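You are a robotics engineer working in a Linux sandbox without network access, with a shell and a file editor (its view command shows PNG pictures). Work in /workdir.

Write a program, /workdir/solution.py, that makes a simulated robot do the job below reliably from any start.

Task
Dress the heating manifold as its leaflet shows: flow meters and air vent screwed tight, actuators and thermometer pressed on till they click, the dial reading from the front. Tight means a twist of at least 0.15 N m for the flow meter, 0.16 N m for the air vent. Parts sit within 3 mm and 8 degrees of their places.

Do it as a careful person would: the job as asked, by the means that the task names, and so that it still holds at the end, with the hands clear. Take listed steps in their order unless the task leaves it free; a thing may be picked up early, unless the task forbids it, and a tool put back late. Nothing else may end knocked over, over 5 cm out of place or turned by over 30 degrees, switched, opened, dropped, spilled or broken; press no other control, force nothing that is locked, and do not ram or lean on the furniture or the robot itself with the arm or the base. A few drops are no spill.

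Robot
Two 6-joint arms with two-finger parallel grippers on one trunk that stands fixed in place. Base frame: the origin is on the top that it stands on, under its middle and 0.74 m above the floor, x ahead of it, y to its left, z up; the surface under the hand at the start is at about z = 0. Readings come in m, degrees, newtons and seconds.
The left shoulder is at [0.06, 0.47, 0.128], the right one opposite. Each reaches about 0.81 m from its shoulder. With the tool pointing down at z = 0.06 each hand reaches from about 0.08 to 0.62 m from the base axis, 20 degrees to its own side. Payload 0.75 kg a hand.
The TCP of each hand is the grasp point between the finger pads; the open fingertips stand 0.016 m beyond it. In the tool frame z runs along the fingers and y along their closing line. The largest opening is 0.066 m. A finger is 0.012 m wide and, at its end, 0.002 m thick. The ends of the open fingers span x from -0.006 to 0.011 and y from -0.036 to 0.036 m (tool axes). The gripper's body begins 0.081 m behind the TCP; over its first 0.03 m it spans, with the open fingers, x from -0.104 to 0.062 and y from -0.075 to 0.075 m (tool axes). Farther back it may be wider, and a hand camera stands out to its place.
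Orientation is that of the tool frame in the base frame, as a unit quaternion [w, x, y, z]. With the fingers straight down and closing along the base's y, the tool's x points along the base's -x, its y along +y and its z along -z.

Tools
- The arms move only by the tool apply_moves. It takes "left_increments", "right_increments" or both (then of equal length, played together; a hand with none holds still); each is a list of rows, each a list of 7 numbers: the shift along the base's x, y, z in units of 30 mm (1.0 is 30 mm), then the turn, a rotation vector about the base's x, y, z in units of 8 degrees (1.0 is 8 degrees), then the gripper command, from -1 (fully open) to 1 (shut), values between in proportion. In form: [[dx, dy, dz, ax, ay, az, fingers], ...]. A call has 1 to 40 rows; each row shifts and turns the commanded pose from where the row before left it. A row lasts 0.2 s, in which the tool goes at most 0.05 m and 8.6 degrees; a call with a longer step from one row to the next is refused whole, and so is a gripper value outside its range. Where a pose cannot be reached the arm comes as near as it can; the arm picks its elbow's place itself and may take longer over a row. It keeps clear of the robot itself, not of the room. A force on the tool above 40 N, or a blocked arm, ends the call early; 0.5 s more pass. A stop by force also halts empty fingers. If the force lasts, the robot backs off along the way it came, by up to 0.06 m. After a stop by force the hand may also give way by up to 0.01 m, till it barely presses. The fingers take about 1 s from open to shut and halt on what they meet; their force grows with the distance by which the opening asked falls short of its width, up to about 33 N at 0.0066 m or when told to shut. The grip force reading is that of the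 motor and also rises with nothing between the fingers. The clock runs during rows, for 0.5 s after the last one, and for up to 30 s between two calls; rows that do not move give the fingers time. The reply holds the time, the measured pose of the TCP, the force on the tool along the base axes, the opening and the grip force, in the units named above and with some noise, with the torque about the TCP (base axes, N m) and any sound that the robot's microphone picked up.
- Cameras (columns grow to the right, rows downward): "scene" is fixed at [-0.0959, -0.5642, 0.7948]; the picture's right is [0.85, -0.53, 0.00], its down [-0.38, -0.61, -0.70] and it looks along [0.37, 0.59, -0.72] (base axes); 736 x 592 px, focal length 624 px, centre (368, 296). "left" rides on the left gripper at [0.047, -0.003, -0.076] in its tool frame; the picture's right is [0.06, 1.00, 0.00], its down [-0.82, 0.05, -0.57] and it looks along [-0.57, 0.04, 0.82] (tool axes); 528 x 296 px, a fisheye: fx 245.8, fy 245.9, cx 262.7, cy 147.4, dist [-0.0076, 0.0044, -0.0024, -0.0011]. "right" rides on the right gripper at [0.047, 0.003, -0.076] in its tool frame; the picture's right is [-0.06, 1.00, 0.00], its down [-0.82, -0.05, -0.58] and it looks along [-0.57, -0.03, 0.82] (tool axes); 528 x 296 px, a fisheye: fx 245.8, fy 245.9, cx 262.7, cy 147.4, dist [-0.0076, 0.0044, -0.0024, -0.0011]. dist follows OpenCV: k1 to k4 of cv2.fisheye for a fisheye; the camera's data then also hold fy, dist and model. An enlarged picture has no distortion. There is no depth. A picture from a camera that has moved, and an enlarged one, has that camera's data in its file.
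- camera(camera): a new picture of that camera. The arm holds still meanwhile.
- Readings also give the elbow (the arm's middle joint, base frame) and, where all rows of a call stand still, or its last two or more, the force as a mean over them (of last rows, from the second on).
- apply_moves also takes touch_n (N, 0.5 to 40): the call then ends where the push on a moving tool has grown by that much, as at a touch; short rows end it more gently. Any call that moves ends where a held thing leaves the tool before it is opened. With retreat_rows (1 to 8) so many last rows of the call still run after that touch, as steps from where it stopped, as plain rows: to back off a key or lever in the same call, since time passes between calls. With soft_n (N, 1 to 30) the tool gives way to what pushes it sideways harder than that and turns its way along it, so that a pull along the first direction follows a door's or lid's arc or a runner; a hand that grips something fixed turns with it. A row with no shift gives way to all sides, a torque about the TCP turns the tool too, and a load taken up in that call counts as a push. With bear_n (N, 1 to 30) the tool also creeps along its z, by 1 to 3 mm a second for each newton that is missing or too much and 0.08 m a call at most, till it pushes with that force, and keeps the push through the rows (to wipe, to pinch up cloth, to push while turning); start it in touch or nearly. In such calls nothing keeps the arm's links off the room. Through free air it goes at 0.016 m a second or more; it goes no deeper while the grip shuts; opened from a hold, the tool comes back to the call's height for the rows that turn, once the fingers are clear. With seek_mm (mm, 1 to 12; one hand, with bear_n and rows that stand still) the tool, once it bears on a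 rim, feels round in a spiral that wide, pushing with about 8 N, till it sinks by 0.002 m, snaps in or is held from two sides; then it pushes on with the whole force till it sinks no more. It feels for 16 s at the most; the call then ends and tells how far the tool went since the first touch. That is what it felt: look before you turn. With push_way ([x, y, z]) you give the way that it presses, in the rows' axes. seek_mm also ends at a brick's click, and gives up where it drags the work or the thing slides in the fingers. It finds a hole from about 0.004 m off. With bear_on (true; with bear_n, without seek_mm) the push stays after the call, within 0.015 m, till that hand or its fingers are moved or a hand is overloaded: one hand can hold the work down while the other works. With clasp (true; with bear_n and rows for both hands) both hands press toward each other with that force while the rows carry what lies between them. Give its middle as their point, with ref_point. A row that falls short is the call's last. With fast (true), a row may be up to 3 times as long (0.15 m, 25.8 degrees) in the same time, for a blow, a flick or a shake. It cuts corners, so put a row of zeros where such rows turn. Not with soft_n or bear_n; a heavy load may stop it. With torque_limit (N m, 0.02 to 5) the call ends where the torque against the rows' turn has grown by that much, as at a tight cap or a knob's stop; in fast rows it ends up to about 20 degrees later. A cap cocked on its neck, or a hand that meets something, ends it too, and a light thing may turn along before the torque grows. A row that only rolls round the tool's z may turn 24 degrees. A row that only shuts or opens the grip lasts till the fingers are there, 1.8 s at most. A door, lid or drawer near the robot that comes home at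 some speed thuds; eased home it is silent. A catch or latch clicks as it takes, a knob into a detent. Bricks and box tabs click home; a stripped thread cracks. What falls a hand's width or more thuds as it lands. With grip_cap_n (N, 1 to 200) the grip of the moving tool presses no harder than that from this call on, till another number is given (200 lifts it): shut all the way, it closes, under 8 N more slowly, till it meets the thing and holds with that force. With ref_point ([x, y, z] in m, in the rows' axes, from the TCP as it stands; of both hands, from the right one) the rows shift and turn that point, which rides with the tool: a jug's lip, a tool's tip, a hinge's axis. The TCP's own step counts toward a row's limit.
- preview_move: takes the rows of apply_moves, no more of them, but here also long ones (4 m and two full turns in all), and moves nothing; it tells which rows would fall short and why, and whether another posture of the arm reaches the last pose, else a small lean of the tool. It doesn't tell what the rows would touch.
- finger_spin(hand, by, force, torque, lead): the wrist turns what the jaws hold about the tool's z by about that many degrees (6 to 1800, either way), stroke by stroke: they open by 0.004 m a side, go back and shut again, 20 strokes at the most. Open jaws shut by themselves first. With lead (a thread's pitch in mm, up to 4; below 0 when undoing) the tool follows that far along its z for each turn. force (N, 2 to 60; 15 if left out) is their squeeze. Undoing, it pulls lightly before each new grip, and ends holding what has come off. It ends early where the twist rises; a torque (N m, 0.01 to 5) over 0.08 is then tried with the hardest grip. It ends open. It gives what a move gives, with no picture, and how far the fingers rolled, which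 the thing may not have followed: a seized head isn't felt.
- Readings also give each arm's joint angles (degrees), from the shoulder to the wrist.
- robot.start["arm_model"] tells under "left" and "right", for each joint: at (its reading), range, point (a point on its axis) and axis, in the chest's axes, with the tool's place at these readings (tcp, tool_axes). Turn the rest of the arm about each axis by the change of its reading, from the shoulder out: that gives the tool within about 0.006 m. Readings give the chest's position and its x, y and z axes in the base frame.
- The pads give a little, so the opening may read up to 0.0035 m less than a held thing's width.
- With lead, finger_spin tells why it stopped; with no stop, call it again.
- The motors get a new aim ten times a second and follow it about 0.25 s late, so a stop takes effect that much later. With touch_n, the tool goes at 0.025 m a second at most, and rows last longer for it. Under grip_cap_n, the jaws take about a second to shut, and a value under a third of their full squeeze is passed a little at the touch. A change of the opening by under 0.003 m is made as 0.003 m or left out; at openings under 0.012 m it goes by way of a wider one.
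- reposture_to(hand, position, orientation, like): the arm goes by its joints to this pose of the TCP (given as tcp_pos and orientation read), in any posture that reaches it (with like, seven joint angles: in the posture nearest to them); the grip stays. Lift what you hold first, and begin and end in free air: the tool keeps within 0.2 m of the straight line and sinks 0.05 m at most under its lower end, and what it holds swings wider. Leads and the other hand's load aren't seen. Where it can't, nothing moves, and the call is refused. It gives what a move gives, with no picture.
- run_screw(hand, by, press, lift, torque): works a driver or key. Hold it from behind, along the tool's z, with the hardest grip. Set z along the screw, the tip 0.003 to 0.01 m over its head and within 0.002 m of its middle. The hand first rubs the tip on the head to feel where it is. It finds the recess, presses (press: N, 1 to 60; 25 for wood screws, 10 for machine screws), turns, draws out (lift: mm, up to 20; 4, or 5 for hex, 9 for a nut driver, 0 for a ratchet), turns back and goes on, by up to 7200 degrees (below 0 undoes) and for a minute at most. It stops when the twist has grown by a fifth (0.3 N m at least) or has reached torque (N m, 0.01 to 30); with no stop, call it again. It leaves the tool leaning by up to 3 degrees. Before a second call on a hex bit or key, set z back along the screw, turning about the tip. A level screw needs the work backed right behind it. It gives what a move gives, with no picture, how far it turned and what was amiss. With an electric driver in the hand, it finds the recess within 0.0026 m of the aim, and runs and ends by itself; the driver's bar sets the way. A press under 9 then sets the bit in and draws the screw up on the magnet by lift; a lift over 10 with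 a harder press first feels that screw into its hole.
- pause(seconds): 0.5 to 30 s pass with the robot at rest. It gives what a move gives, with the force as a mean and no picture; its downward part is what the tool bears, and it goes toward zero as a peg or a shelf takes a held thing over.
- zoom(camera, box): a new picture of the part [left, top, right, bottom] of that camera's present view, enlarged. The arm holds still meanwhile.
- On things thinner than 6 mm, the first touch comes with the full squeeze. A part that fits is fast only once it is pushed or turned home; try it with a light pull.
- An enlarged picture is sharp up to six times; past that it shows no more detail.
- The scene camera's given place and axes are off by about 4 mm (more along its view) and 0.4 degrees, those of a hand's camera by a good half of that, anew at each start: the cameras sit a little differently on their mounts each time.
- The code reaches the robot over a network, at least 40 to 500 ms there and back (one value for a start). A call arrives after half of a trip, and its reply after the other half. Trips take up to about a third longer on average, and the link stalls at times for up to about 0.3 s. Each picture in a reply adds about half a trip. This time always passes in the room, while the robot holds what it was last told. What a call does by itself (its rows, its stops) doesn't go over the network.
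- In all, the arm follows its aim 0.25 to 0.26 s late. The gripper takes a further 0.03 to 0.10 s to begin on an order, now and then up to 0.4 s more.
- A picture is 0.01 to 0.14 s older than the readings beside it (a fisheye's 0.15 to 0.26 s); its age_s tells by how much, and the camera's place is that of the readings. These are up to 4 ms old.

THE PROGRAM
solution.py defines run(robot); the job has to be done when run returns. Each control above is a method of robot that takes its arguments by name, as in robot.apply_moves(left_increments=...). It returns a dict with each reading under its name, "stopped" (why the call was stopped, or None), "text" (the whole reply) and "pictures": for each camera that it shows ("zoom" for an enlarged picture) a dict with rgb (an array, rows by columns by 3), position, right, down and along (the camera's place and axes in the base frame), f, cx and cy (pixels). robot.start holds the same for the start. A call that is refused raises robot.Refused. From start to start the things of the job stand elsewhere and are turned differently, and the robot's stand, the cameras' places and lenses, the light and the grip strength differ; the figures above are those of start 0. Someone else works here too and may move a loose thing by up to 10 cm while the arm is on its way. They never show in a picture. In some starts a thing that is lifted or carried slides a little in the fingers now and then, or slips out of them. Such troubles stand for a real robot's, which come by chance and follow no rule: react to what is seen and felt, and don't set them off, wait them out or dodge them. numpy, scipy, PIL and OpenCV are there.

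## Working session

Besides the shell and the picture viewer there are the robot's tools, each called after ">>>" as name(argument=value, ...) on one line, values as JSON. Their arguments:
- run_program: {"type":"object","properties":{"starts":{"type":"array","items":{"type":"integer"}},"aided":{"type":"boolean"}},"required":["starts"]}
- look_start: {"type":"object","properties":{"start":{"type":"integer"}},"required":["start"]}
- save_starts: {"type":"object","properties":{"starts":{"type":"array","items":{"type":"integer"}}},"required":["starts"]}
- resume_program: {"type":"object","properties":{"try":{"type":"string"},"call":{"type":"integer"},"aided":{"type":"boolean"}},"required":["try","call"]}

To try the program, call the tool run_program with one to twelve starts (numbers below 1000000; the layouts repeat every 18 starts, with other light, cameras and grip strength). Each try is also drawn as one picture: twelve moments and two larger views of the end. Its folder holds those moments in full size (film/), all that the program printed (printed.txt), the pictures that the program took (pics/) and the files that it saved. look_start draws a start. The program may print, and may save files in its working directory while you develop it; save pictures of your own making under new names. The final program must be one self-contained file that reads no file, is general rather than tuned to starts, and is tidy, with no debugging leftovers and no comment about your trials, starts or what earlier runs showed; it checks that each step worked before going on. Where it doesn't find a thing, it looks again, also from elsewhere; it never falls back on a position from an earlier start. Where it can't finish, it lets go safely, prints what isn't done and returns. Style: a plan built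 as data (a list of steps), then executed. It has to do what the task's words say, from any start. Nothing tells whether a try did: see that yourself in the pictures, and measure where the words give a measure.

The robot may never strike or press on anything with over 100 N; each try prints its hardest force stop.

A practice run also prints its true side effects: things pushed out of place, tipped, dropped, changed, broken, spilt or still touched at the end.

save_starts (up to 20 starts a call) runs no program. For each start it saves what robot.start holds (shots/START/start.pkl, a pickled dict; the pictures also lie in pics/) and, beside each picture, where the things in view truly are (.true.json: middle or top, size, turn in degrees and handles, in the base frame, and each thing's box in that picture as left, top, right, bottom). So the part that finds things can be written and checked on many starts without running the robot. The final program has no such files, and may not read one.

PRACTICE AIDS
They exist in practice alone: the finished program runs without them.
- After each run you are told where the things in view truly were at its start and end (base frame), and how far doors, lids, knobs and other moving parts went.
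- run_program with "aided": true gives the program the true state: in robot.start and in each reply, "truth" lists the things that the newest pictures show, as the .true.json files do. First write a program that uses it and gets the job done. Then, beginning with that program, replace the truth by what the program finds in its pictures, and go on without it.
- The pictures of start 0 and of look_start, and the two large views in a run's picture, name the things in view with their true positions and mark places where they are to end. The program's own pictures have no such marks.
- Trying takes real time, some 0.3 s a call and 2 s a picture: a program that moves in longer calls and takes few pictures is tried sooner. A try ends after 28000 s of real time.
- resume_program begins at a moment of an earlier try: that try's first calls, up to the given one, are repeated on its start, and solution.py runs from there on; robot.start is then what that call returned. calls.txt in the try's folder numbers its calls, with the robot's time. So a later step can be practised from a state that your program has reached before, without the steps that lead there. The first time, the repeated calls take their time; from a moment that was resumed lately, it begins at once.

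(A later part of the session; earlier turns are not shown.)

```bash
cd /workdir; cat src/a_head.py src/b_kin.py src/d_arm.py src/f_rig.py
```

```text
"""Dress the floor heating manifold as its leaflet shows."""
from dataclasses import dataclass, field
from functools import lru_cache
from itertools import groupby, product

import cv2
import numpy as np
from scipy.spatial.transform import Rotation

MM = 0.001
UP = np.array([0.0, 0.0, 1.0])


# ---------------------------------------------------------------- geometry

def unit(v):
    v = np.asarray(v, float)
    return v / (np.linalg.norm(v, axis=-1, keepdims=True) + 1e-12)


def turn(axis, degrees):
    return Rotation.from_rotvec(unit(axis) * np.radians(degrees)).as_matrix()


def turn_vector(rotation):
    return Rotation.from_matrix(rotation).as_rotvec(degrees=True)


def turn_between(a, b):
    """The shortest rotation that takes direction a to direction b."""
    return turn(np.cross(a, b), angle_between(a, b))


def angle_between(a, b):
    return np.degrees(np.arctan2(np.linalg.norm(np.cross(a, b)), np.dot(a, b)))


def heading(v):
    return np.degrees(np.arctan2(v[1], v[0]))


def wrap(degrees):
    return (degrees + 180.0) % 360.0 - 180.0


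def pose(position=(0, 0, 0), rotation=np.eye(3)):
    matrix = np.eye(4)
    matrix[:3, :3], matrix[:3, 3] = rotation, position
    return matrix


def inverse(matrix):
    return pose(-matrix[:3, :3].T @ matrix[:3, 3], matrix[:3, :3].T)


def carry(matrix, points):
    return np.asarray(points, float) @ matrix[:3, :3].T + matrix[:3, 3]


def shifted(matrix, shift):
    return pose(matrix[:3, 3] + shift, matrix[:3, :3])


def turned(matrix, rotation, about):
    return pose(about + rotation @ (matrix[:3, 3] - about), rotation @ matrix[:3, :3])


# ---------------------------------------------------------------- kinematics

UPPER_ARM, UPPER_BEND, FOREARM, HAND = 0.3059, 11.31, 0.3, 0.2
AXIS_Y = np.array([0.0, 1.0, 0.0])
DOWN = np.diag([-1.0, 1.0, -1.0])
# Degrees as an arm reads them; its waist turns toward the trunk as the reading grows.
JOINT_LOW = np.array([-60.0, -100.0, 23.0, -110.0, 12.0, -172.0])
JOINT_HIGH = np.array([76.0, 68.0, 170.0, 110.0, 122.0, 172.0])
SPARE = np.array([2.5, 3.0, 6.0, 15.0, 5.0, 12.0])


def forward(shoulder, joints):
    """Tool pose for the joints: waist, shoulder, elbow, forearm roll, wrist pitch and tool roll."""
    waist, lift, elbow, twist, pitch, roll = joints
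    upper, fore = np.radians([lift + UPPER_BEND, lift + elbow])
    reach = [UPPER_ARM * np.sin(upper) + FOREARM * np.sin(fore), 0, UPPER_ARM * np.cos(upper) + FOREARM * np.cos(fore)]
    rotation = (Rotation.from_euler("ZY", [waist, lift + elbow], degrees=True)
                * Rotation.from_euler("ZYZ", [twist, pitch, roll], degrees=True)).as_matrix()
    return pose(shoulder + turn(UP, waist) @ reach + HAND * rotation[:, 2], rotation)


def backward(shoulder, tool, near=np.zeros(6)):
    """Joints for a tool pose, the roll nearest to near's; the elbow is straight where the arm is too short."""
    wrist = tool[:3, 3] - HAND * tool[:3, 2] - shoulder
    span = np.linalg.norm(wrist)
    bend = np.arccos(np.clip((span ** 2 - UPPER_ARM ** 2 - FOREARM ** 2) / (2 * UPPER_ARM * FOREARM), -1, 1))
    upper = (np.arctan2(np.hypot(*wrist[:2]), wrist[2])
             - np.arctan2(FOREARM * np.sin(bend), UPPER_ARM + FOREARM * np.cos(bend)))
    waist, lift, elbow = heading(wrist), np.degrees(upper) - UPPER_BEND, np.degrees(bend) + UPPER_BEND
    rest = Rotation.from_euler("ZY", [waist, lift + elbow], degrees=True).as_matrix().T @ tool[:3, :3]
    twist, roll = heading(rest[:, 2]), heading([-rest[2, 0], rest[2, 1]])
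    pitch = angle_between(rest[:, 2], UP)
    return np.array([waist, lift, elbow, twist, pitch, near[5] + wrap(roll - near[5])])


# ---------------------------------------------------------------- the arms

STIFFNESS = np.array([3.3, 3.3, 3.4, 0.88, 1.9, 0.4])          # N m for each degree
SAG = np.array([0, 0.155, 0.125, 0, 0.3, 0])                   # degrees for each N m of the arm's weight
DRAG = np.array([0.13, 0.235, 0.13, 0.15, 0.17, 0.17])         # degrees that friction takes without a load
OPENING = 66 * MM
# How far off an arm may be: joint zeros (degrees), its foot (m), its camera's place (m) and axes (rad).
ARM_DOUBT = np.array([1.5, 1.0, 1.0, 3.0, 2.0, 2.0, *[2.5 * MM] * 6, *[0.005] * 3])


class Setback(Exception):
    """A step did not go as it should."""


def friction_band(joints):
    """How far each joint's command leads it when it stands freely, and how much more it takes to move it."""
    elbow = UPPER_ARM * np.sin(np.radians(joints[1] + UPPER_BEND))
    wrist = elbow + FOREARM * np.sin(np.radians(joints[1] + joints[2]))
    hand = wrist + 0.09 * np.sin(np.radians(joints[1] + joints[2] + joints[4]))
    weight = np.array([0, 8.3 * (elbow + hand) + 3.9 * wrist, 3.9 * (wrist - elbow) + 8.3 * (hand - elbow),
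                       0, 8.3 * (hand - wrist), 0])
    return -SAG * weight, DRAG + 0.075 * np.abs(weight)


class Arm:
    """One arm: its readings, where its tool truly is, and moves that make up for sag and friction."""

    def __init__(self, rig, name, start):
        self.rig, self.name = rig, name
        self.signs = np.array([-1, 1, 1, -1, 1, -1]) if name == "left" else np.ones(6)
        self.side = 1 if name == "left" else -1
        self.errors = np.zeros(len(ARM_DOUBT))
        self.fingers = -1.0
        self.shoulder = np.array(start["arm_model"][name]["point"][1]) + start["chest position"]
        self.read(start)
        self.command = self.reading
        self.mount = inverse(self.reading) @ View(start["pictures"][name]).pose

    def read(self, reply):
        w, x, y, z = reply[self.name + "_orientation"]
        self.reading = pose(reply[self.name + "_tcp_pos"], Rotation.from_quat([x, y, z, w]).as_matrix())
        self.joints = np.array(reply[self.name + "_joint angles"])[[0, 1, 3, 4, 5, 6]] * self.signs
        self.joints = backward(self.shoulder, self.reading, self.joints)
        self.width = reply[self.name + "_width"]
        self.twist = -np.dot(reply[self.name + "_moment"], self.reading[:3, 2])

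    @property
    def tool(self):
        return self.true_tool(self.errors)

    @property
    def camera(self):
        return self.tool @ self.true_mount(self.errors)

    def true_tool(self, errors):
        return forward(self.shoulder + errors[6:9], self.joints + errors[:6])

    def true_mount(self, errors):
        return nudge(self.mount, errors[9:])

    def joints_for(self, tool, margin=0.0):
        """The joint readings at which the tool truly has this pose; None if it can't with so much of SPARE left."""
        joints = backward(self.shoulder + self.errors[6:9], tool) - self.errors[:6]
        mirrored = joints * self.signs
        within = (JOINT_LOW + margin * SPARE < mirrored) & (mirrored < JOINT_HIGH - margin * SPARE)
        return joints if within.all() else None

    def strain(self, tool):
        """How awkward a pose is for the arm; infinite where it has no room to correct it."""
        joints = self.joints_for(tool, 1.0)
        if joints is None:
            return np.inf
        return (max(0, 45 - joints[2]) / 15) ** 2 + (joints[3] / 60) ** 2 + (joints[5] / 200) ** 2

    def within_reach(self, tool):
        """The pose, moved as little as needed toward the middle of the arm's range."""
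        way = unit((self.hub[:3, 3] - tool[:3, 3]) * [1, 1, 0])
        for distance in np.arange(0, 0.2, 0.01):
            if self.joints_for(shifted(tool, distance * way), 0.6) is not None:
                return shifted(tool, distance * way)
        return tool

    def over(self, inward, radius, z, tilt=0.0, roll=0.0):
        """A tool pose at a heading toward the robot's middle and a distance from the shoulder, tilted outward."""
        around = turn(UP, -self.side * inward)
        position = self.shoulder * [1, 1, 0] + around @ [radius, 0, z]
        return pose(position, around @ turn(AXIS_Y, -tilt) @ turn(UP, roll) @ DOWN)

    @property
    def rest(self):
        return self.over(0, 0.26, 0.25)

    @property
    def hub(self):
        return self.over(40, 0.34, 0.26)

    def restate(self):
        """Name the command outright, so that it is known exactly."""
        self.command = forward(self.shoulder, self.joints + friction_band(self.joints)[0])
        x, y, z, w = Rotation.from_matrix(self.command[:3, :3]).as_quat()
        self.rig.call("reposture_to", hand=self.name, position=self.command[:3, 3].tolist(), orientation=[w, x, y, z])

    def path(self, waypoints, step, ease=True):
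        """Joint readings along straight lines of the wrist through the waypoints, slowing down at the end."""
        path = [self.joints]
        for number, tool in enumerate(waypoints, 1):
            start, end = path[-1], self.joints_for(tool)
            if end is None:
                raise Setback(f"the {self.name} arm can't reach {tool[:3, 3].round(3)}")
            a, b = (forward(self.shoulder, joints) @ pose((0, 0, -HAND)) for joints in (start, end))
            length = np.linalg.norm(b[:3, 3] - a[:3, 3])
            swing = np.abs(end - start)[3:].max() / 7 + abs(end[0] - start[0]) / 12
            count = int(np.ceil(max(length / step, swing, 1)))
            shares = list(np.arange(1, count + 1) / count)
            while ease and number == len(waypoints) and length * (1 - ([0] + shares)[-2]) > 4 * MM:
                shares.insert(-1, 0.4 * ([0] + shares)[-2] + 0.6)
            for share in shares:
                joints = start + share * (end - start)
                wrist = pose(a[:3, 3] + share * (b[:3, 3] - a[:3, 3]), forward(self.shoulder, joints)[:3, :3])
                path.append(backward(self.shoulder, wrist @ pose((0, 0, HAND)), joints))
        return path

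    def rows_to(self, commands):
        """Rows that take the command through these poses."""
        rows = []
        for a, b in zip([self.command, *commands], commands):
            shift, swing = b[:3, 3] - a[:3, 3], turn_vector(b[:3, :3] @ a[:3, :3].T)
            count = int(np.ceil(max(np.linalg.norm(shift) / 0.048, np.linalg.norm(swing) / 8.4, 1)))
            rows += [[*shift / count / 0.03, *swing / count / 8, self.fingers]] * count
        return rows

    def still(self, count=2):
        return [[0, 0, 0, 0, 0, 0, self.fingers]] * count

    def play(self, rows, **options):
        """Run rows, in as many calls as they need, and keep track of the command; gives the last reply."""
        for first in range(0, len(rows), 40):
            some = np.array(rows[first:first + 40], float)
            reply = self.rig.call("apply_moves", **{self.name + "_increments": some.tolist()}, **options)
            for row in some:
                swing = Rotation.from_rotvec(8 * row[3:6], degrees=True).as_matrix()
                self.command = pose(self.command[:3, 3] + 0.03 * row[:3], swing @ self.command[:3, :3])
            if "out of reach" in reply["text"]:
                self.restate()
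                raise Setback(f"the {self.name} arm fell short")
            if reply["stopped"]:
                self.command = self.reading
                if "torque_limit" not in options:
                    raise Setback(f"the {self.name} arm was stopped: {reply['stopped']}")
                break
        return reply

    def flex(self, joints, force):
        """How far each joint's command has to lead it for the tool to exert a force."""
        here = forward(self.shoulder, joints)[:3, 3]
        levers = [np.degrees(forward(self.shoulder, joints + step)[:3, 3] - here) / 0.01 for step in np.eye(6) * 0.01]
        return np.array(levers) @ force / STIFFNESS

    def move(self, *waypoints, step=0.04, push=0.0, **options):
        """Go through the waypoints, each joint's command leading it by what sag and friction take; then push down."""
        path = self.path(waypoints, step)
        ways, commands = np.zeros(6), []
        for before, after in zip(path, path[1:]):
            ways = np.where(np.abs(after - before) > 0.02, np.sign(after - before), ways)
            rest, drag = friction_band(after)
            commands.append(forward(self.shoulder, after + rest + ways * drag))
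        if push:
            flex = self.flex(after, -push * UP)
            ways = np.clip(flex / drag, -1, 1)
            commands = commands[:-1] + [forward(self.shoulder, after + rest + ways * drag + flex)] * 2
        return self.play(self.rows_to(commands) + self.still(), **options)

    def miss(self, tool):
        """How far the tool is from a pose, with a degree counted as a millimetre."""
        here = self.tool
        return max(np.linalg.norm(tool[:3, 3] - here[:3, 3]),
                   np.linalg.norm(turn_vector(tool[:3, :3] @ here[:3, :3].T)) * MM)

    def settle(self, tool, within=0.8 * MM, tries=4):
        for _ in range(tries):
            if self.miss(tool) < within:
                break
            self.move(tool, step=0.01)

    def open_to(self, width):
        self.fingers = float(np.clip(1 - 2 * width / OPENING, -1, 1))
        self.play(self.still(2))


# ---------------------------------------------------------------- the hand as its own camera sees it (mm)

FINGER_EDGE = np.array([(11.88, 11.3, -4), (8.72, 0.13, 15.9), (-1.37, -0.15, 14.96), (-17.86, 4.51, -30)])
FINGER_PATCHES = (
    np.array([(8.7, 0.1, 15.9), (-1.4, -0.15, 15), (-28, 7.3, -57), (-10, 10, -85), (20, 65, -80), (19.5, 38, -52)]),
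    np.array([(20, 10, -38), (21.5, 19, -37), (21.5, 35, -37), (19, 45, -39), (5, 62, -55), (-5, 12, -60)]))
WIDE_BOX = (114, 0, 414, 200)


class Fingers:
    """The edges of both fingers near their tips, in the tool's frame."""

    def __init__(self, width):
        self.width = width

    def corners(self, points):
        return [(points * MM + [0, self.width / 2, 0]) * [1, side, 1] for side in (1, -1)]

    def outline(self, view, placed, blockers=()):
        points, along, out = [], [], []
        for corners in self.corners(FINGER_EDGE):
            for start, end, count in zip(corners, corners[1:], (14, 5, 24)):
                line = np.linspace(start, end, count + 2)[1:-1]
                points += list(line)
                along += [unit(end - start)] * count
                out += list(unit(line - corners.mean(0)))
        outline = Outline(np.array(points), np.array(along), np.array(out), np.full(len(points), DARK))
        return outline.only(view.shows(view.pixel(carry(placed, outline.points))))

    def hide(self, view, placed):
        mask = np.zeros(view.hidden.shape, np.uint8)
        for corners in (corners for patch in FINGER_PATCHES for corners in self.corners(patch)):
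            border = np.concatenate([np.linspace(a, b, 12) for a, b in zip(corners, np.roll(corners, -1, 0))])
            cv2.fillPoly(mask, [np.clip(view.pixel(carry(placed, border)), -3000, 3000).astype(np.int32)], 1)
        view.hidden |= cv2.dilate(mask, np.ones((7, 7), np.uint8)) > 0


# ---------------------------------------------------------------- the robot and what it believes

SEEN = 0.6                                                     # share of a shape's edges that has to show


def gaussian_prior(placed, covariance):
    whiten = np.linalg.inv(np.linalg.cholesky(covariance))
    return lambda at: whiten @ difference(placed, at)


class Rig:
    """Both arms, and a Kalman filter over their errors and the manifold's place (x, y, heading)."""

    def __init__(self, robot):
        self.robot, self.snaps = robot, 0
        self.arms = self.left, self.right = [Arm(self, name, robot.start) for name in ("left", "right")]
        count = len(ARM_DOUBT)
        self.slots = {self.left: slice(0, count), self.right: slice(count, 2 * count)}
        self.doubt = np.concatenate([ARM_DOUBT, ARM_DOUBT, [20 * MM, 20 * MM, 3.0]])
        self.state, self.covariance = np.zeros(len(self.doubt)), np.diag(self.doubt ** 2)
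        for arm in self.arms:
            arm.errors = self.state[self.slots[arm]]

    def call(self, control, **arguments):
        try:
            reply = getattr(self.robot, control)(**arguments)
        except self.robot.Refused as refusal:
            raise Setback(f"{control} was refused: {refusal}") from refusal
        self.snaps += "heard: snap" in reply["text"]
        for arm in self.arms if "left_tcp_pos" in reply else ():
            arm.read(reply)
        return reply

    def picture(self, camera, box=None):
        reply = self.call("camera", camera=camera) if box is None else self.call(
            "zoom", camera=camera, box=[int(edge) for edge in box])
        return View(reply["pictures"][camera if box is None else "zoom"])

    def look(self, arm, box=WIDE_BOX):
        """A picture from a hand, with the fingers masked."""
        view = self.picture(arm.name, box)
        view.pose = arm.camera
        Fingers(arm.width).hide(view, inverse(arm.true_mount(arm.errors)))
        return view

    def manifold(self, state=None):
        x, y, degrees = (self.state if state is None else state)[-3:]
        return pose((x, y, BOARD_TOP), turn(UP, degrees))

    def put_manifold(self, seen):
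        self.state[-3:] = *seen[:2, 3], heading(seen[:3, 0])

    def loosen_manifold(self, shift, degrees):
        self.covariance[-3:, -3:] += np.diag([shift, shift, degrees]) ** 2

    def learn(self, view, shape, predict, jitter, blockers=(), start=None):
        """Fit a shape whose pose in the view predict(state) gives, and update the filter if it is seen."""
        expected = predict(self.state)
        slopes = np.column_stack([difference(expected, predict(self.state + 0.01 * step)) / (0.01 * size)
                                  for step, size in zip(np.diag(self.doubt), self.doubt)])
        spread = (slopes @ (self.covariance + np.diag(jitter * self.doubt) ** 2) @ slopes.T
                  + np.diag([0.3 * MM] * 3 + [0.001] * 3) ** 2)
        prior = gaussian_prior(expected, spread)
        fit = fit_shape(view, shape, expected if start is None else start, prior, blockers=blockers)
        if fit.support < 0.75:
            guesses = [turned(expected, turn(UP, degrees), np.zeros(3)) for degrees in (-3, 0, 3)]
            found = search_shape(view, shape, guesses, 0.13 * view.f, prior, blockers)
            fit = max(fit, found, key=lambda each: each.support * each.count ** 0.25)
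        if fit.support > SEEN:
            gain = self.covariance @ slopes.T @ np.linalg.inv(spread)
            self.state += gain @ difference(expected, fit.placed)
            self.covariance -= gain @ (spread - np.linalg.inv(fit.information)) @ gain.T
        return fit

    def learn_mount(self, arm):
        slot = self.slots[arm]
        return self.learn(self.picture(arm.name, WIDE_BOX), Fingers(arm.width),
                          lambda state: inverse(arm.true_mount(state[slot])), 0.05)

    def learn_manifold(self, arm, view, blockers=(), start=None):
        """Gives the manifold's pose as this view shows it, or None; blockers are (shape, pose) pairs."""
        slot, blockers = self.slots[arm], [(shape, inverse(view.pose) @ where) for shape, where in blockers]

        def predict(state):
            return inverse(arm.true_tool(state[slot]) @ arm.true_mount(state[slot])) @ self.manifold(state)

        fit = self.learn(view, MANIFOLD, predict, 0.1, blockers, start)
        view.pose = arm.camera
        return view.pose @ fit.placed if fit.support > SEEN else None
```

```bash
cd /workdir; cat src/e_parts.py src/g_find.py; cat tmp/fake.py dev.py tmp/logs.py
```

```text
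# ---------------------------------------------------------------- the kit (mm)

BOARD_TOP = 9 * MM
PORT_X, END_X, RED_Y, BLUE_Y = (-65, -5, 55), 118.1, 50, -45
BAR_TOP, BOSS_TOP, VALVE_TOP, POCKET_TOP = 78.7, 93, 95, 103
NEEDLE = 160.0                                                 # degrees from the dial's lettering to its needle


def manifold_shape():
    """Origin under the plate's middle, the ball valves toward -x, the red bar toward +y."""
    shape = Shape(2.0)
    shape.box((0, 0, 4.7), (328.2, 168.2, 3), STEEL, 0.3, 2)
    for y, cue in ((RED_Y, RED), (BLUE_Y, BLUE)):
        shape.box((15, y, BAR_TOP - 16.7), (249.4, 33.4, 33.4), BRASS, 4.5, 2)
        shape.box((-136.9, y, BAR_TOP + 7.4), (42.8, 11.1, 8.2), cue, 2)
        shape.box((-134, y, BAR_TOP - 16), (48, 30, 30))
        shape.box((144, y, BAR_TOP - 16), (10, 28, 28))
    for x in (*PORT_X, END_X):
        shape.cylinder((x, RED_Y), BAR_TOP, BOSS_TOP, 12.3, ANY)
        shape.rim((x, RED_Y), BOSS_TOP - 0.3, 12.3, ANY)
        shape.rim((x, RED_Y), BOSS_TOP, 7.6, ANY)
    for x in PORT_X:
        shape.cylinder((x, BLUE_Y), BAR_TOP, BAR_TOP + 5, 16)
        shape.cylinder((x, BLUE_Y), BAR_TOP + 5, VALVE_TOP - 1, 13.3, ANY)
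        shape.rim((x, BLUE_Y), VALVE_TOP - 1, 13.3, ANY, 1)
        shape.rim((x, BLUE_Y), VALVE_TOP, 12, ANY)
        shape.cylinder((x, BLUE_Y), VALVE_TOP, VALVE_TOP + 5.2, 1.9, STEEL)
        shape.rim((x, BLUE_Y), VALVE_TOP + 5.2, 1.9, STEEL, 1)
    shape.cylinder((END_X, BLUE_Y), BAR_TOP, POCKET_TOP, 8.8, ANY)
    shape.rim((END_X, BLUE_Y), POCKET_TOP - 0.4, 8.8, ANY)
    shape.rim((END_X, BLUE_Y), POCKET_TOP, 4.5, ANY)
    for x in (-103, 82):
        shape.box((x, 2.5, 27), (10, 145, 42))
    return shape


def flow_meter_shape():
    shape = Shape(1.2)
    shape.cylinder((0, 0), 0, 15, 6.5)
    shape.drum(15, 35, 12.8, RED)
    shape.cylinder((0, 0), 35, 69, 7.5, ANY)
    shape.rim((0, 0), 69, 7.5, ANY, 1)
    return shape


def vent_shape():
    shape = Shape(1.5)
    shape.cylinder((0, 0), 0, 20, 6.5)
    shape.drum(20, 54, 17, BRASS)
    shape.rim((0, 0), 54, 17, ANY, -1)
    shape.drum(54, 64, 4.5, STEEL)
    return shape


def ring_shape():
    shape = Shape(1.5, bore=13.9)
    shape.drum(0, 9, 19.3, GREY)
    shape.cylinder((0, 0), 9, 15, 16.35)
    shape.rim((0, 0), 15, 16.35, WHITE, -1)
    shape.rim((0, 0), 15, 13.9, DARK, 1)
    shape.rim((0, 0), 15, 13.9, GREY, -1, inward=True)
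    shape.rim((0, 0), 0, 13.9, GREY, 1, inward=True)
    return shape


def actuator_shape():
    shape = Shape(1.8)
    shape.drum(0, 47, 20.8, WHITE)
    shape.cylinder((0, 0), 47, 52, 18)
    shape.drum(52, 54, 7.9, BLUE)
    for z in (14, 20):
        shape.rim((0, 0), z, 20.8, ANY)
    shape.rim((0, 0), 52, 17.8, ANY)
    shape.rim((0, 0), 0, 16.5, ANY)
    return shape


def thermometer_shape():
    shape = Shape(1.5)
    shape.cylinder((0, 0), 0, 20, 4)
    shape.drum(20, 33, 20.25, STEEL)
    shape.rim((0, 0), 33.5, 19.3, WHITE)
    return shape


def board_shape():
    shape = Shape(8.0)
    shape.box((0, 0, -4.5), (840, 300, 9), RED)
    return shape


@dataclass(frozen=True, eq=False)
class Kind:
    """A kind of part. Heights count from its foot; the fingers hold it by its drum, from tip upward."""
    name: str
    shape: Shape
    colour: int
    width: float
    tip: float
    middle: float
    height: float
    lean: float
    least_evidence: float


FLOW_METER = Kind("flow meter", flow_meter_shape(), RED, 26 * MM, 19 * MM, 27 * MM, 69 * MM, 90, 90)
VENT = Kind("air vent", vent_shape(), BRASS, 34 * MM, 27 * MM, 40 * MM, 64 * MM, 90, 110)
RING = Kind("adapter ring", ring_shape(), GREY, 38.5 * MM, 2 * MM, 8 * MM, 15 * MM, 20, 55)
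ACTUATOR = Kind("actuator", actuator_shape(), WHITE, 42 * MM, 20 * MM, 27 * MM, 54 * MM, 90, 150)
THERMOMETER = Kind("dial thermometer", thermometer_shape(), WHITE, 40.5 * MM, 21 * MM, 28 * MM, 33.5 * MM, 52, 100)
KINDS = FLOW_METER, VENT, RING, ACTUATOR, THERMOMETER
STEMMED = FLOW_METER, VENT, THERMOMETER
MANIFOLD, BOARD = manifold_shape(), board_shape()


@dataclass(frozen=True, eq=False)
class Port:
    """A part's place on the manifold, with the heights of its foot as it enters, as it rests loose and when home."""
    name: str
    kind: Kind
    xy: tuple
    mouth: float
    rest: float
    seat: float
    needs: "Port" = None

    def foot(self, height):
        return pose(np.array([*self.xy, height]) * MM)


BOSSES = [Port(f"flow meter {n}", FLOW_METER, (x, RED_Y), BOSS_TOP, 86.6, 82) for n, x in enumerate(PORT_X, 1)]
END_BOSS = Port("air vent", VENT, (END_X, RED_Y), BOSS_TOP, 88, 82)
VALVES = [Port(f"adapter ring {n}", RING, (x, BLUE_Y), VALVE_TOP, 83, 83) for n, x in enumerate(PORT_X, 1)]
COLLARS = [Port(f"actuator {n}", ACTUATOR, valve.xy, 98, 93, 92, valve) for n, valve in enumerate(VALVES, 1)]
POCKET = Port("thermometer", THERMOMETER, (END_X, BLUE_Y), POCKET_TOP, 84, 83)


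# ---------------------------------------------------------------- finding things

def level_grid(xs, ys, z):
    return np.stack(np.broadcast_arrays(xs[:, None], ys[None], z), -1)


def likely_places(view, shape, cue, level, foot, step, headings=(0,)):
    """Where a view, laid flat, best shows the shape's section at a level in its colour: (score, pose), best first."""
    grid = level_grid(np.arange(-0.12, 0.62, step), np.arange(-0.72, 0.72, step), foot + level)
    points = carry(inverse(view.pose), grid)
    pixels = view.pixel(points)
    shown = view.shows(pixels) & (points[..., 2] > 0.01)
    if not shown.any():
        return []
    chart = view.read(np.full(len(grid), cue), pixels)
    chart = np.clip(chart - np.median(chart[shown]), -1.5, 1.5) * shown
    size = max(np.hypot(*(np.abs(solid[:2]) + solid[3:5])) for solid in shape.solids) + 5 * step
    span = step * np.arange(-int(size / step), int(size / step) + 1)
    scores = []
    for degrees in headings:
        around = level_grid(span, span, level) @ turn(UP, degrees)
        gaps = shape.distance(around.reshape(-1, 3)).reshape(around.shape[:2])
        inside, outside = gaps < 0, (step < gaps) & (gaps < 5 * step)
        scores.append(cv2.filter2D(chart, -1, inside / inside.sum() - outside / outside.sum()))
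    best = np.max(scores, 0)
    peaks = np.argwhere((best >= cv2.dilate(best, np.ones((17, 17), np.uint8))) & (best > 0))
    places = [(best[i, j], pose([*grid[i, j, :2], foot], turn(UP, headings[np.argmax([s[i, j] for s in scores])])))
              for i, j in peaks]
    return sorted(places, key=lambda place: -place[0])


def find_level(view, shape, cue, level, step):
    """The best fit of a long thing that lies level on the board's top."""
    fits = []
    for _, place in likely_places(view, shape, cue, level, BOARD_TOP, step, range(0, 360, 4))[:2]:
        for flip in (0, 180):
            guess = inverse(view.pose) @ place @ pose(rotation=turn(UP, flip))
            prior = gaussian_prior(guess, np.diag([0.05, 0.03, 0.015, 0.06, 0.06, 0.1]) ** 2)
            guesses = [guess @ pose((along, 0, 0), turn(UP, degrees))
                       for along in (-0.06, -0.03, 0, 0.03, 0.06) for degrees in (-3, 0, 3)]
            span = 0.02 * view.f / np.linalg.norm(guess[:3, 3])
            fit = search_shape(view, shape, guesses, span, prior, pitch=2, tries=8)
            fits.append(fit_shape(view, shape, fit.placed, prior, reaches=(8, 8, 6, 4, 3, 2, 1.5, 1.2)))
    return max(fits, key=lambda fit: fit.support * fit.count ** 0.25, default=Fit(np.eye(4)))


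@dataclass(eq=False)
class Part:
    """A part, its foot's pose, the share of its edges that the picture showed, and their length less the rest's."""
    kind: Kind
    pose: np.ndarray
    support: float = 1.0
    evidence: float = 0.0
    setbacks: int = 0

    @property
    def middle(self):
        return carry(self.pose, UP * self.kind.middle)

    @property
    def tilt(self):
        return angle_between(self.pose[:3, 2], UP)


def resting(kind, xy, tilt=0, toward=0):
    """The pose of a part on the board with its middle over xy and its top tilted toward a heading."""
    rotation = turn(UP, toward) @ turn(AXIS_Y, tilt)
    rise = np.interp(tilt, [0, 90, 180], [kind.middle, kind.width / 2, kind.height - kind.middle])
    return pose([*xy[:2], BOARD_TOP + rise], rotation) @ pose(-UP * kind.middle)


def any_pose(kind, xy):
    """Guesses for all the ways in which a part may rest."""
    return [resting(kind, xy), resting(kind, xy, 180), *(resting(kind, xy, kind.lean, way) for way in range(0, 360, 30))]


def fit_part(view, kind, guesses, span, blockers, doubt, axes=np.eye(3)):
    """The part as it best fits the view within span of a guessed pose; the first guess is the likeliest.

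    doubt: how far it may lie from the guess along (mm) and about (degrees) the axes. blockers: (shape, pose) pairs.
    """
    eye, middle, axes = inverse(view.pose), UP * kind.middle, view.pose[:3, :3].T @ axes
    guesses, blockers = [eye @ guess for guess in guesses], [(shape, eye @ where) for shape, where in blockers]
    pixels = span * view.f / np.linalg.norm(carry(guesses[0], middle))
    by_tilt = {}
    for guess, start in best_starts(view, kind.shape, guesses, pixels, blockers, max(1.5, pixels / 10)):
        by_tilt.setdefault(round(angle_between(guess[:3, 2], eye[:3, 2]) / 10), []).append((guess, start))
    best = Part(kind, view.pose @ guesses[0], 0.0)
    for guess, start in (pair for group in by_tilt.values() for pair in group[:2 + len(group) // 16]):
        def prior(at):
            return np.concatenate([(carry(at, middle) - carry(guess, middle)) @ axes / MM,
                                   turn_vector(at[:3, :3] @ guess[:3, :3].T) @ axes]) / doubt

        fit = fit_shape(view, kind.shape, start, prior, (4, 3, 2, 1.5, 1.2), blockers)
        evidence = fit.count * (2 * fit.support - 1) * kind.shape.spacing - 3 * np.sum(prior(fit.placed) ** 2)
        evidence *= 1 if angle_between(guess[:3, 2], guesses[0][:3, 2]) < 40 else 0.75
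        if evidence > best.evidence:
            best = Part(kind, view.pose @ fit.placed, fit.support, evidence)
    return read_dial(view, best) if kind is THERMOMETER else best


def read_dial(view, part):
    """Turn a thermometer's pose so that its dial's lettering runs along x; without a needle it is no thermometer."""
    if carry(inverse(part.pose), view.pose[:3, 3])[2] < part.kind.height:
        return part
    angles, radii = np.radians(np.arange(360.0))[:, None], np.linspace(3 * MM, 13 * MM, 12)
    face = np.stack(np.broadcast_arrays(radii * np.cos(angles), radii * np.sin(angles), part.kind.height), -1)
    redness = view.read(np.full(360, RED), view.pixel(carry(inverse(view.pose) @ part.pose, face))).mean(1)
    redness -= np.median(redness)
    near = redness.argmax() + np.arange(-15, 16)
    needle = np.average(near, weights=np.maximum(redness[near % 360], 1e-6) ** 2)
    if redness.max() < 0.12:
        return Part(part.kind, part.pose, 0.0)
    return Part(part.kind, part.pose @ pose(rotation=turn(UP, needle - NEEDLE)), part.support, part.evidence)


def fit_resting(view, kind, guesses, span, blockers):
    tilt = 8 if kind is RING else 2
    return fit_part(view, kind, guesses, span, blockers, (20, 20, 6, tilt, tilt, 20))


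def in_plain_view(view, point, blockers):
    """Whether the view shows all round a point, from well above it."""
    eye, around = view.pose[:3, 3], point + [0.02 * turn(UP, degrees)[0] for degrees in range(0, 360, 45)]
    return (angle_between(eye - point, UP) < 58 and view.shows(view.pixel(carry(inverse(view.pose), around))).all()
            and not any(shape.hides(carry(inverse(where), eye), carry(inverse(where), [point, point * [1, 1, 0]])).all()
                        for shape, where in blockers))


def detect(view, blockers):
    """All loose parts in a view: each kind is fitted wherever a patch of its colour and size shows."""
    parts, found = [], []
    for kind in KINDS:
        places = [place for score, place in likely_places(view, kind.shape, kind.colour, kind.middle, BOARD_TOP, 2 * MM)
                  if score > 0.35 and in_plain_view(view, place[:3, 3] + UP * kind.middle, blockers)]
        parts += [fit_resting(view, kind, any_pose(kind, place[:2, 3]), 12 * MM, blockers) for place in places[:5]]
    for part in sorted(parts, key=lambda part: -part.evidence):
        if part.evidence > part.kind.least_evidence and all(np.linalg.norm(part.middle - f.middle) > 0.03 for f in found):
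            found.append(part)
    return found


"""Kinematic dry run of the plan with truth in place of pictures."""
from logs import *
from multiprocessing import Pool
import io, contextlib, traceback
m=load('a_head','b_kin','c_fit','d_arm','e_parts','f_rig','g_find','h_bench','i_steps','j_plan')
MM=m.MM
def things(s):
    T=[]
    for f in glob.glob(f'/workdir/shots/{s}/pics/*.true.json'):
        d=json.load(open(f)); d=d['things'] if isinstance(d,dict) else d
        T+=[t for t in d if not any(u['name']==t['name'] and u['centre']==t['centre'] for u in T)]
    return T
def trial(s):
    seed=s//100; s%=100
    rng=np.random.default_rng(seed); T=things(s); out=[]
    class R: start=pickle.load(open(f'/workdir/shots/{s}/start.pkl','rb')); Refused=KeyError
    F=m.Fitter(R); rig,B=F.rig,F.bench
    M=[t for t in T if t['name']=='heating manifold'][0]; K=[t for t in T if 'board' in t['name']][0]
    rig.state[-3:]=[*M['centre'][:2],M['yaw']]; B.board_place=m.inverse(rig.manifold())@m.pose([*K['centre'][:2],0.009],m.turn(m.UP,K['yaw']))
    for a in rig.arms: a.errors[:6]=rng.normal(0,1,6)*[1,.3,.3,2,1.3,2.5]; a.joints=a.joints_for(a.rest)
    for t in T:
        for k in m.KINDS:
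            if t['name']==k.name:
                tow=rng.uniform(0,360)
                if k is m.RING: tow=180 if abs(t['centre'][0]-K['centre'][0])>0.13 else 90
                Rm=m.turn(m.UP,t['yaw']) if t['tilt']<6 else m.turn(m.UP,tow)@m.turn(m.AXIS_Y,t['tilt'])
                B.loose.append(m.Part(k,m.pose(t['centre'],Rm)@m.pose([0,0,-k.height/2]),1,100))
    if len(B.loose)<11: out.append(f'only {len(B.loose)} parts')
    def move(self,*w,step=0.04,push=0,**o):
        self.joints=self.path(w,step)[-1]; rig.snaps+=push>7; return {'stopped':None}
    m.Arm.move=move; m.Arm.restate=lambda self:None
    def open_to(self,w): self.width=w; self.fingers=1-2*w/0.066
    m.Arm.open_to=open_to
    F.shut_on=lambda k:setattr(F.arm,'width',k.width); rig.look=lambda a:None
    F.see_load=lambda v,b:None; F.see_manifold=lambda v:rig.manifold(); F.survey=lambda w:None
    def sm(port,v): B.mounted[port][2,3]=port.seat*MM; return rig.manifold()
    F.see_mounted=sm; F.stroke=lambda tools,t:(F.arm.move(*tools),True)[1]
    v0=B.vantage; cur=[None]
    def vantage(p,d): cur[0]=[q for q in B.loose if np.allclose(q.middle,p)][0]; return v0(p,d)
    B.vantage=vantage
    def observe(v): B.loose.append(cur[0]); return [cur[0]]
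    F.observe=observe; m.fit_resting=lambda v,k,g,s,b:m.Part(k,g[0],1,999)
    pm=F.plan_move
    def plan_move(part,port):
        r=pm(part,port)
        if r is None: out.append(f'{port.name[:4]}{port.name[-1]}:none'); return r
        lean=m.angle_between(r[1][:3,2],-m.UP); to='' if r[3][2] else ('>up' if r[3][0][2,2]>0.9 else '>lay')
        out.append(f'{port.name[:3]}{port.name[-1]}:{r[0].name[0]}{lean:.0f}{to}'); return r
    F.plan_move=plan_move; ls=B.longest_stroke
    def longest(port): r=ls(port); out.append(f'({r[0].name[0]}{r[1]} {r[2][0]-r[2][-1]})'); return r
    B.longest_stroke=longest; buf=io.StringIO(); t0=time.time()
    with contextlib.redirect_stdout(buf):
        try: und=m.execute(F,m.leaflet(F))
        except Exception: und=[]; print(traceback.format_exc())
    L=buf.getvalue().strip().split('\n')
    return f'{s}: {time.time()-t0:.0f}s '+' '.join(out[:34])+''.join('\n     '+l for l in list(dict.fromkeys(L))[:8] if l)+(f'\n   UNDONE {[u.name for u in und]}' if und else '')
if __name__=='__main__':
    for r in Pool(2).imap(trial,[int(a) for a in sys.argv[1:]] or range(18)): print(r,flush=True)
import sys, json, pickle, glob, time, os
import numpy as np, cv2
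from PIL import Image
np.set_printoptions(suppress=True, precision=2, linewidth=200)
def load(*names):
    g={'__name__':'sol'}
    import types
    m=types.ModuleType('sol'); sys.modules['sol']=m
    exec(compile(''.join(open(f'/workdir/src/{n}.py').read() for n in names),'sol','exec'),m.__dict__)
    return m
def pic(png):
    d=json.load(open(png[:-4]+'.json')); d['rgb']=np.array(Image.open(png).convert('RGB')); return d
COL=[(255,0,255),(0,255,255),(255,255,0),(0,255,0),(255,128,0),(255,160,160),(255,0,0),(0,80,255)]
def draw(view,items,scale=2,img=None):
    if img is None:
        img=view.rgb.copy(); img[view.hidden]=img[view.hidden]//2+np.array([0,40,60],np.uint8)
        img=cv2.resize(img,None,fx=scale,fy=scale,interpolation=cv2.INTER_CUBIC)
    for it in items:
        shape,placed=it[:2]
        o=shape.outline(view,placed,it[2] if len(it)>2 else ())
        if len(o.cues)==0: continue
        s,n=o.in_picture(view,placed)
        for p,c in zip(s,o.cues):
            cv2.circle(img,tuple(int(round(x*16)) for x in (p+0.5)*scale-0.5),16,COL[c%8],-1,cv2.LINE_AA,4)
    return img
def sheet(imgs,out,cols=3,labels=None):
    h=max(i.shape[0] for i in imgs); w=max(i.shape[1] for i in imgs); rows=(len(imgs)+cols-1)//cols
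    W=np.zeros((rows*h,cols*w,3),np.uint8)
    for k,i in enumerate(imgs):
        i=np.ascontiguousarray(i)
        if labels: cv2.putText(i,str(labels[k]),(3,14),0,0.45,(0,0,0),3); cv2.putText(i,str(labels[k]),(3,14),0,0.45,(0,255,255),1)
        W[k//cols*h:k//cols*h+i.shape[0],k%cols*w:k%cols*w+i.shape[1]]=i
    Image.fromarray(W).save(out)
import sys; sys.path.insert(0,'/workdir')
from dev import *
_c={}
def log(d):
    if d not in _c: _c[d]=pickle.load(open(sorted(glob.glob('/workdir/runs/'+d+('' if '_' in d else '*')))[0]+'/log.pkl','rb'))
    return _c[d]
def rgb(d,i): return list(log(d)['log'][i]['r']['pictures'].values())[0]['rgb']
def view(m,d,i):
    e=log(d)['log'][i]; v=m.View(list(e['r']['pictures'].values())[0]); c=e['kw']['camera']
    if c!='scene':
        s=e['state'][c]; v.pose=s['camera']; m.Fingers(s['width']).hide(v,m.inverse(s['camera'])@s['tool'])
    return v
def tr(d,i):
    return log(d)['log'][i]['r'].get('truth',[])
```

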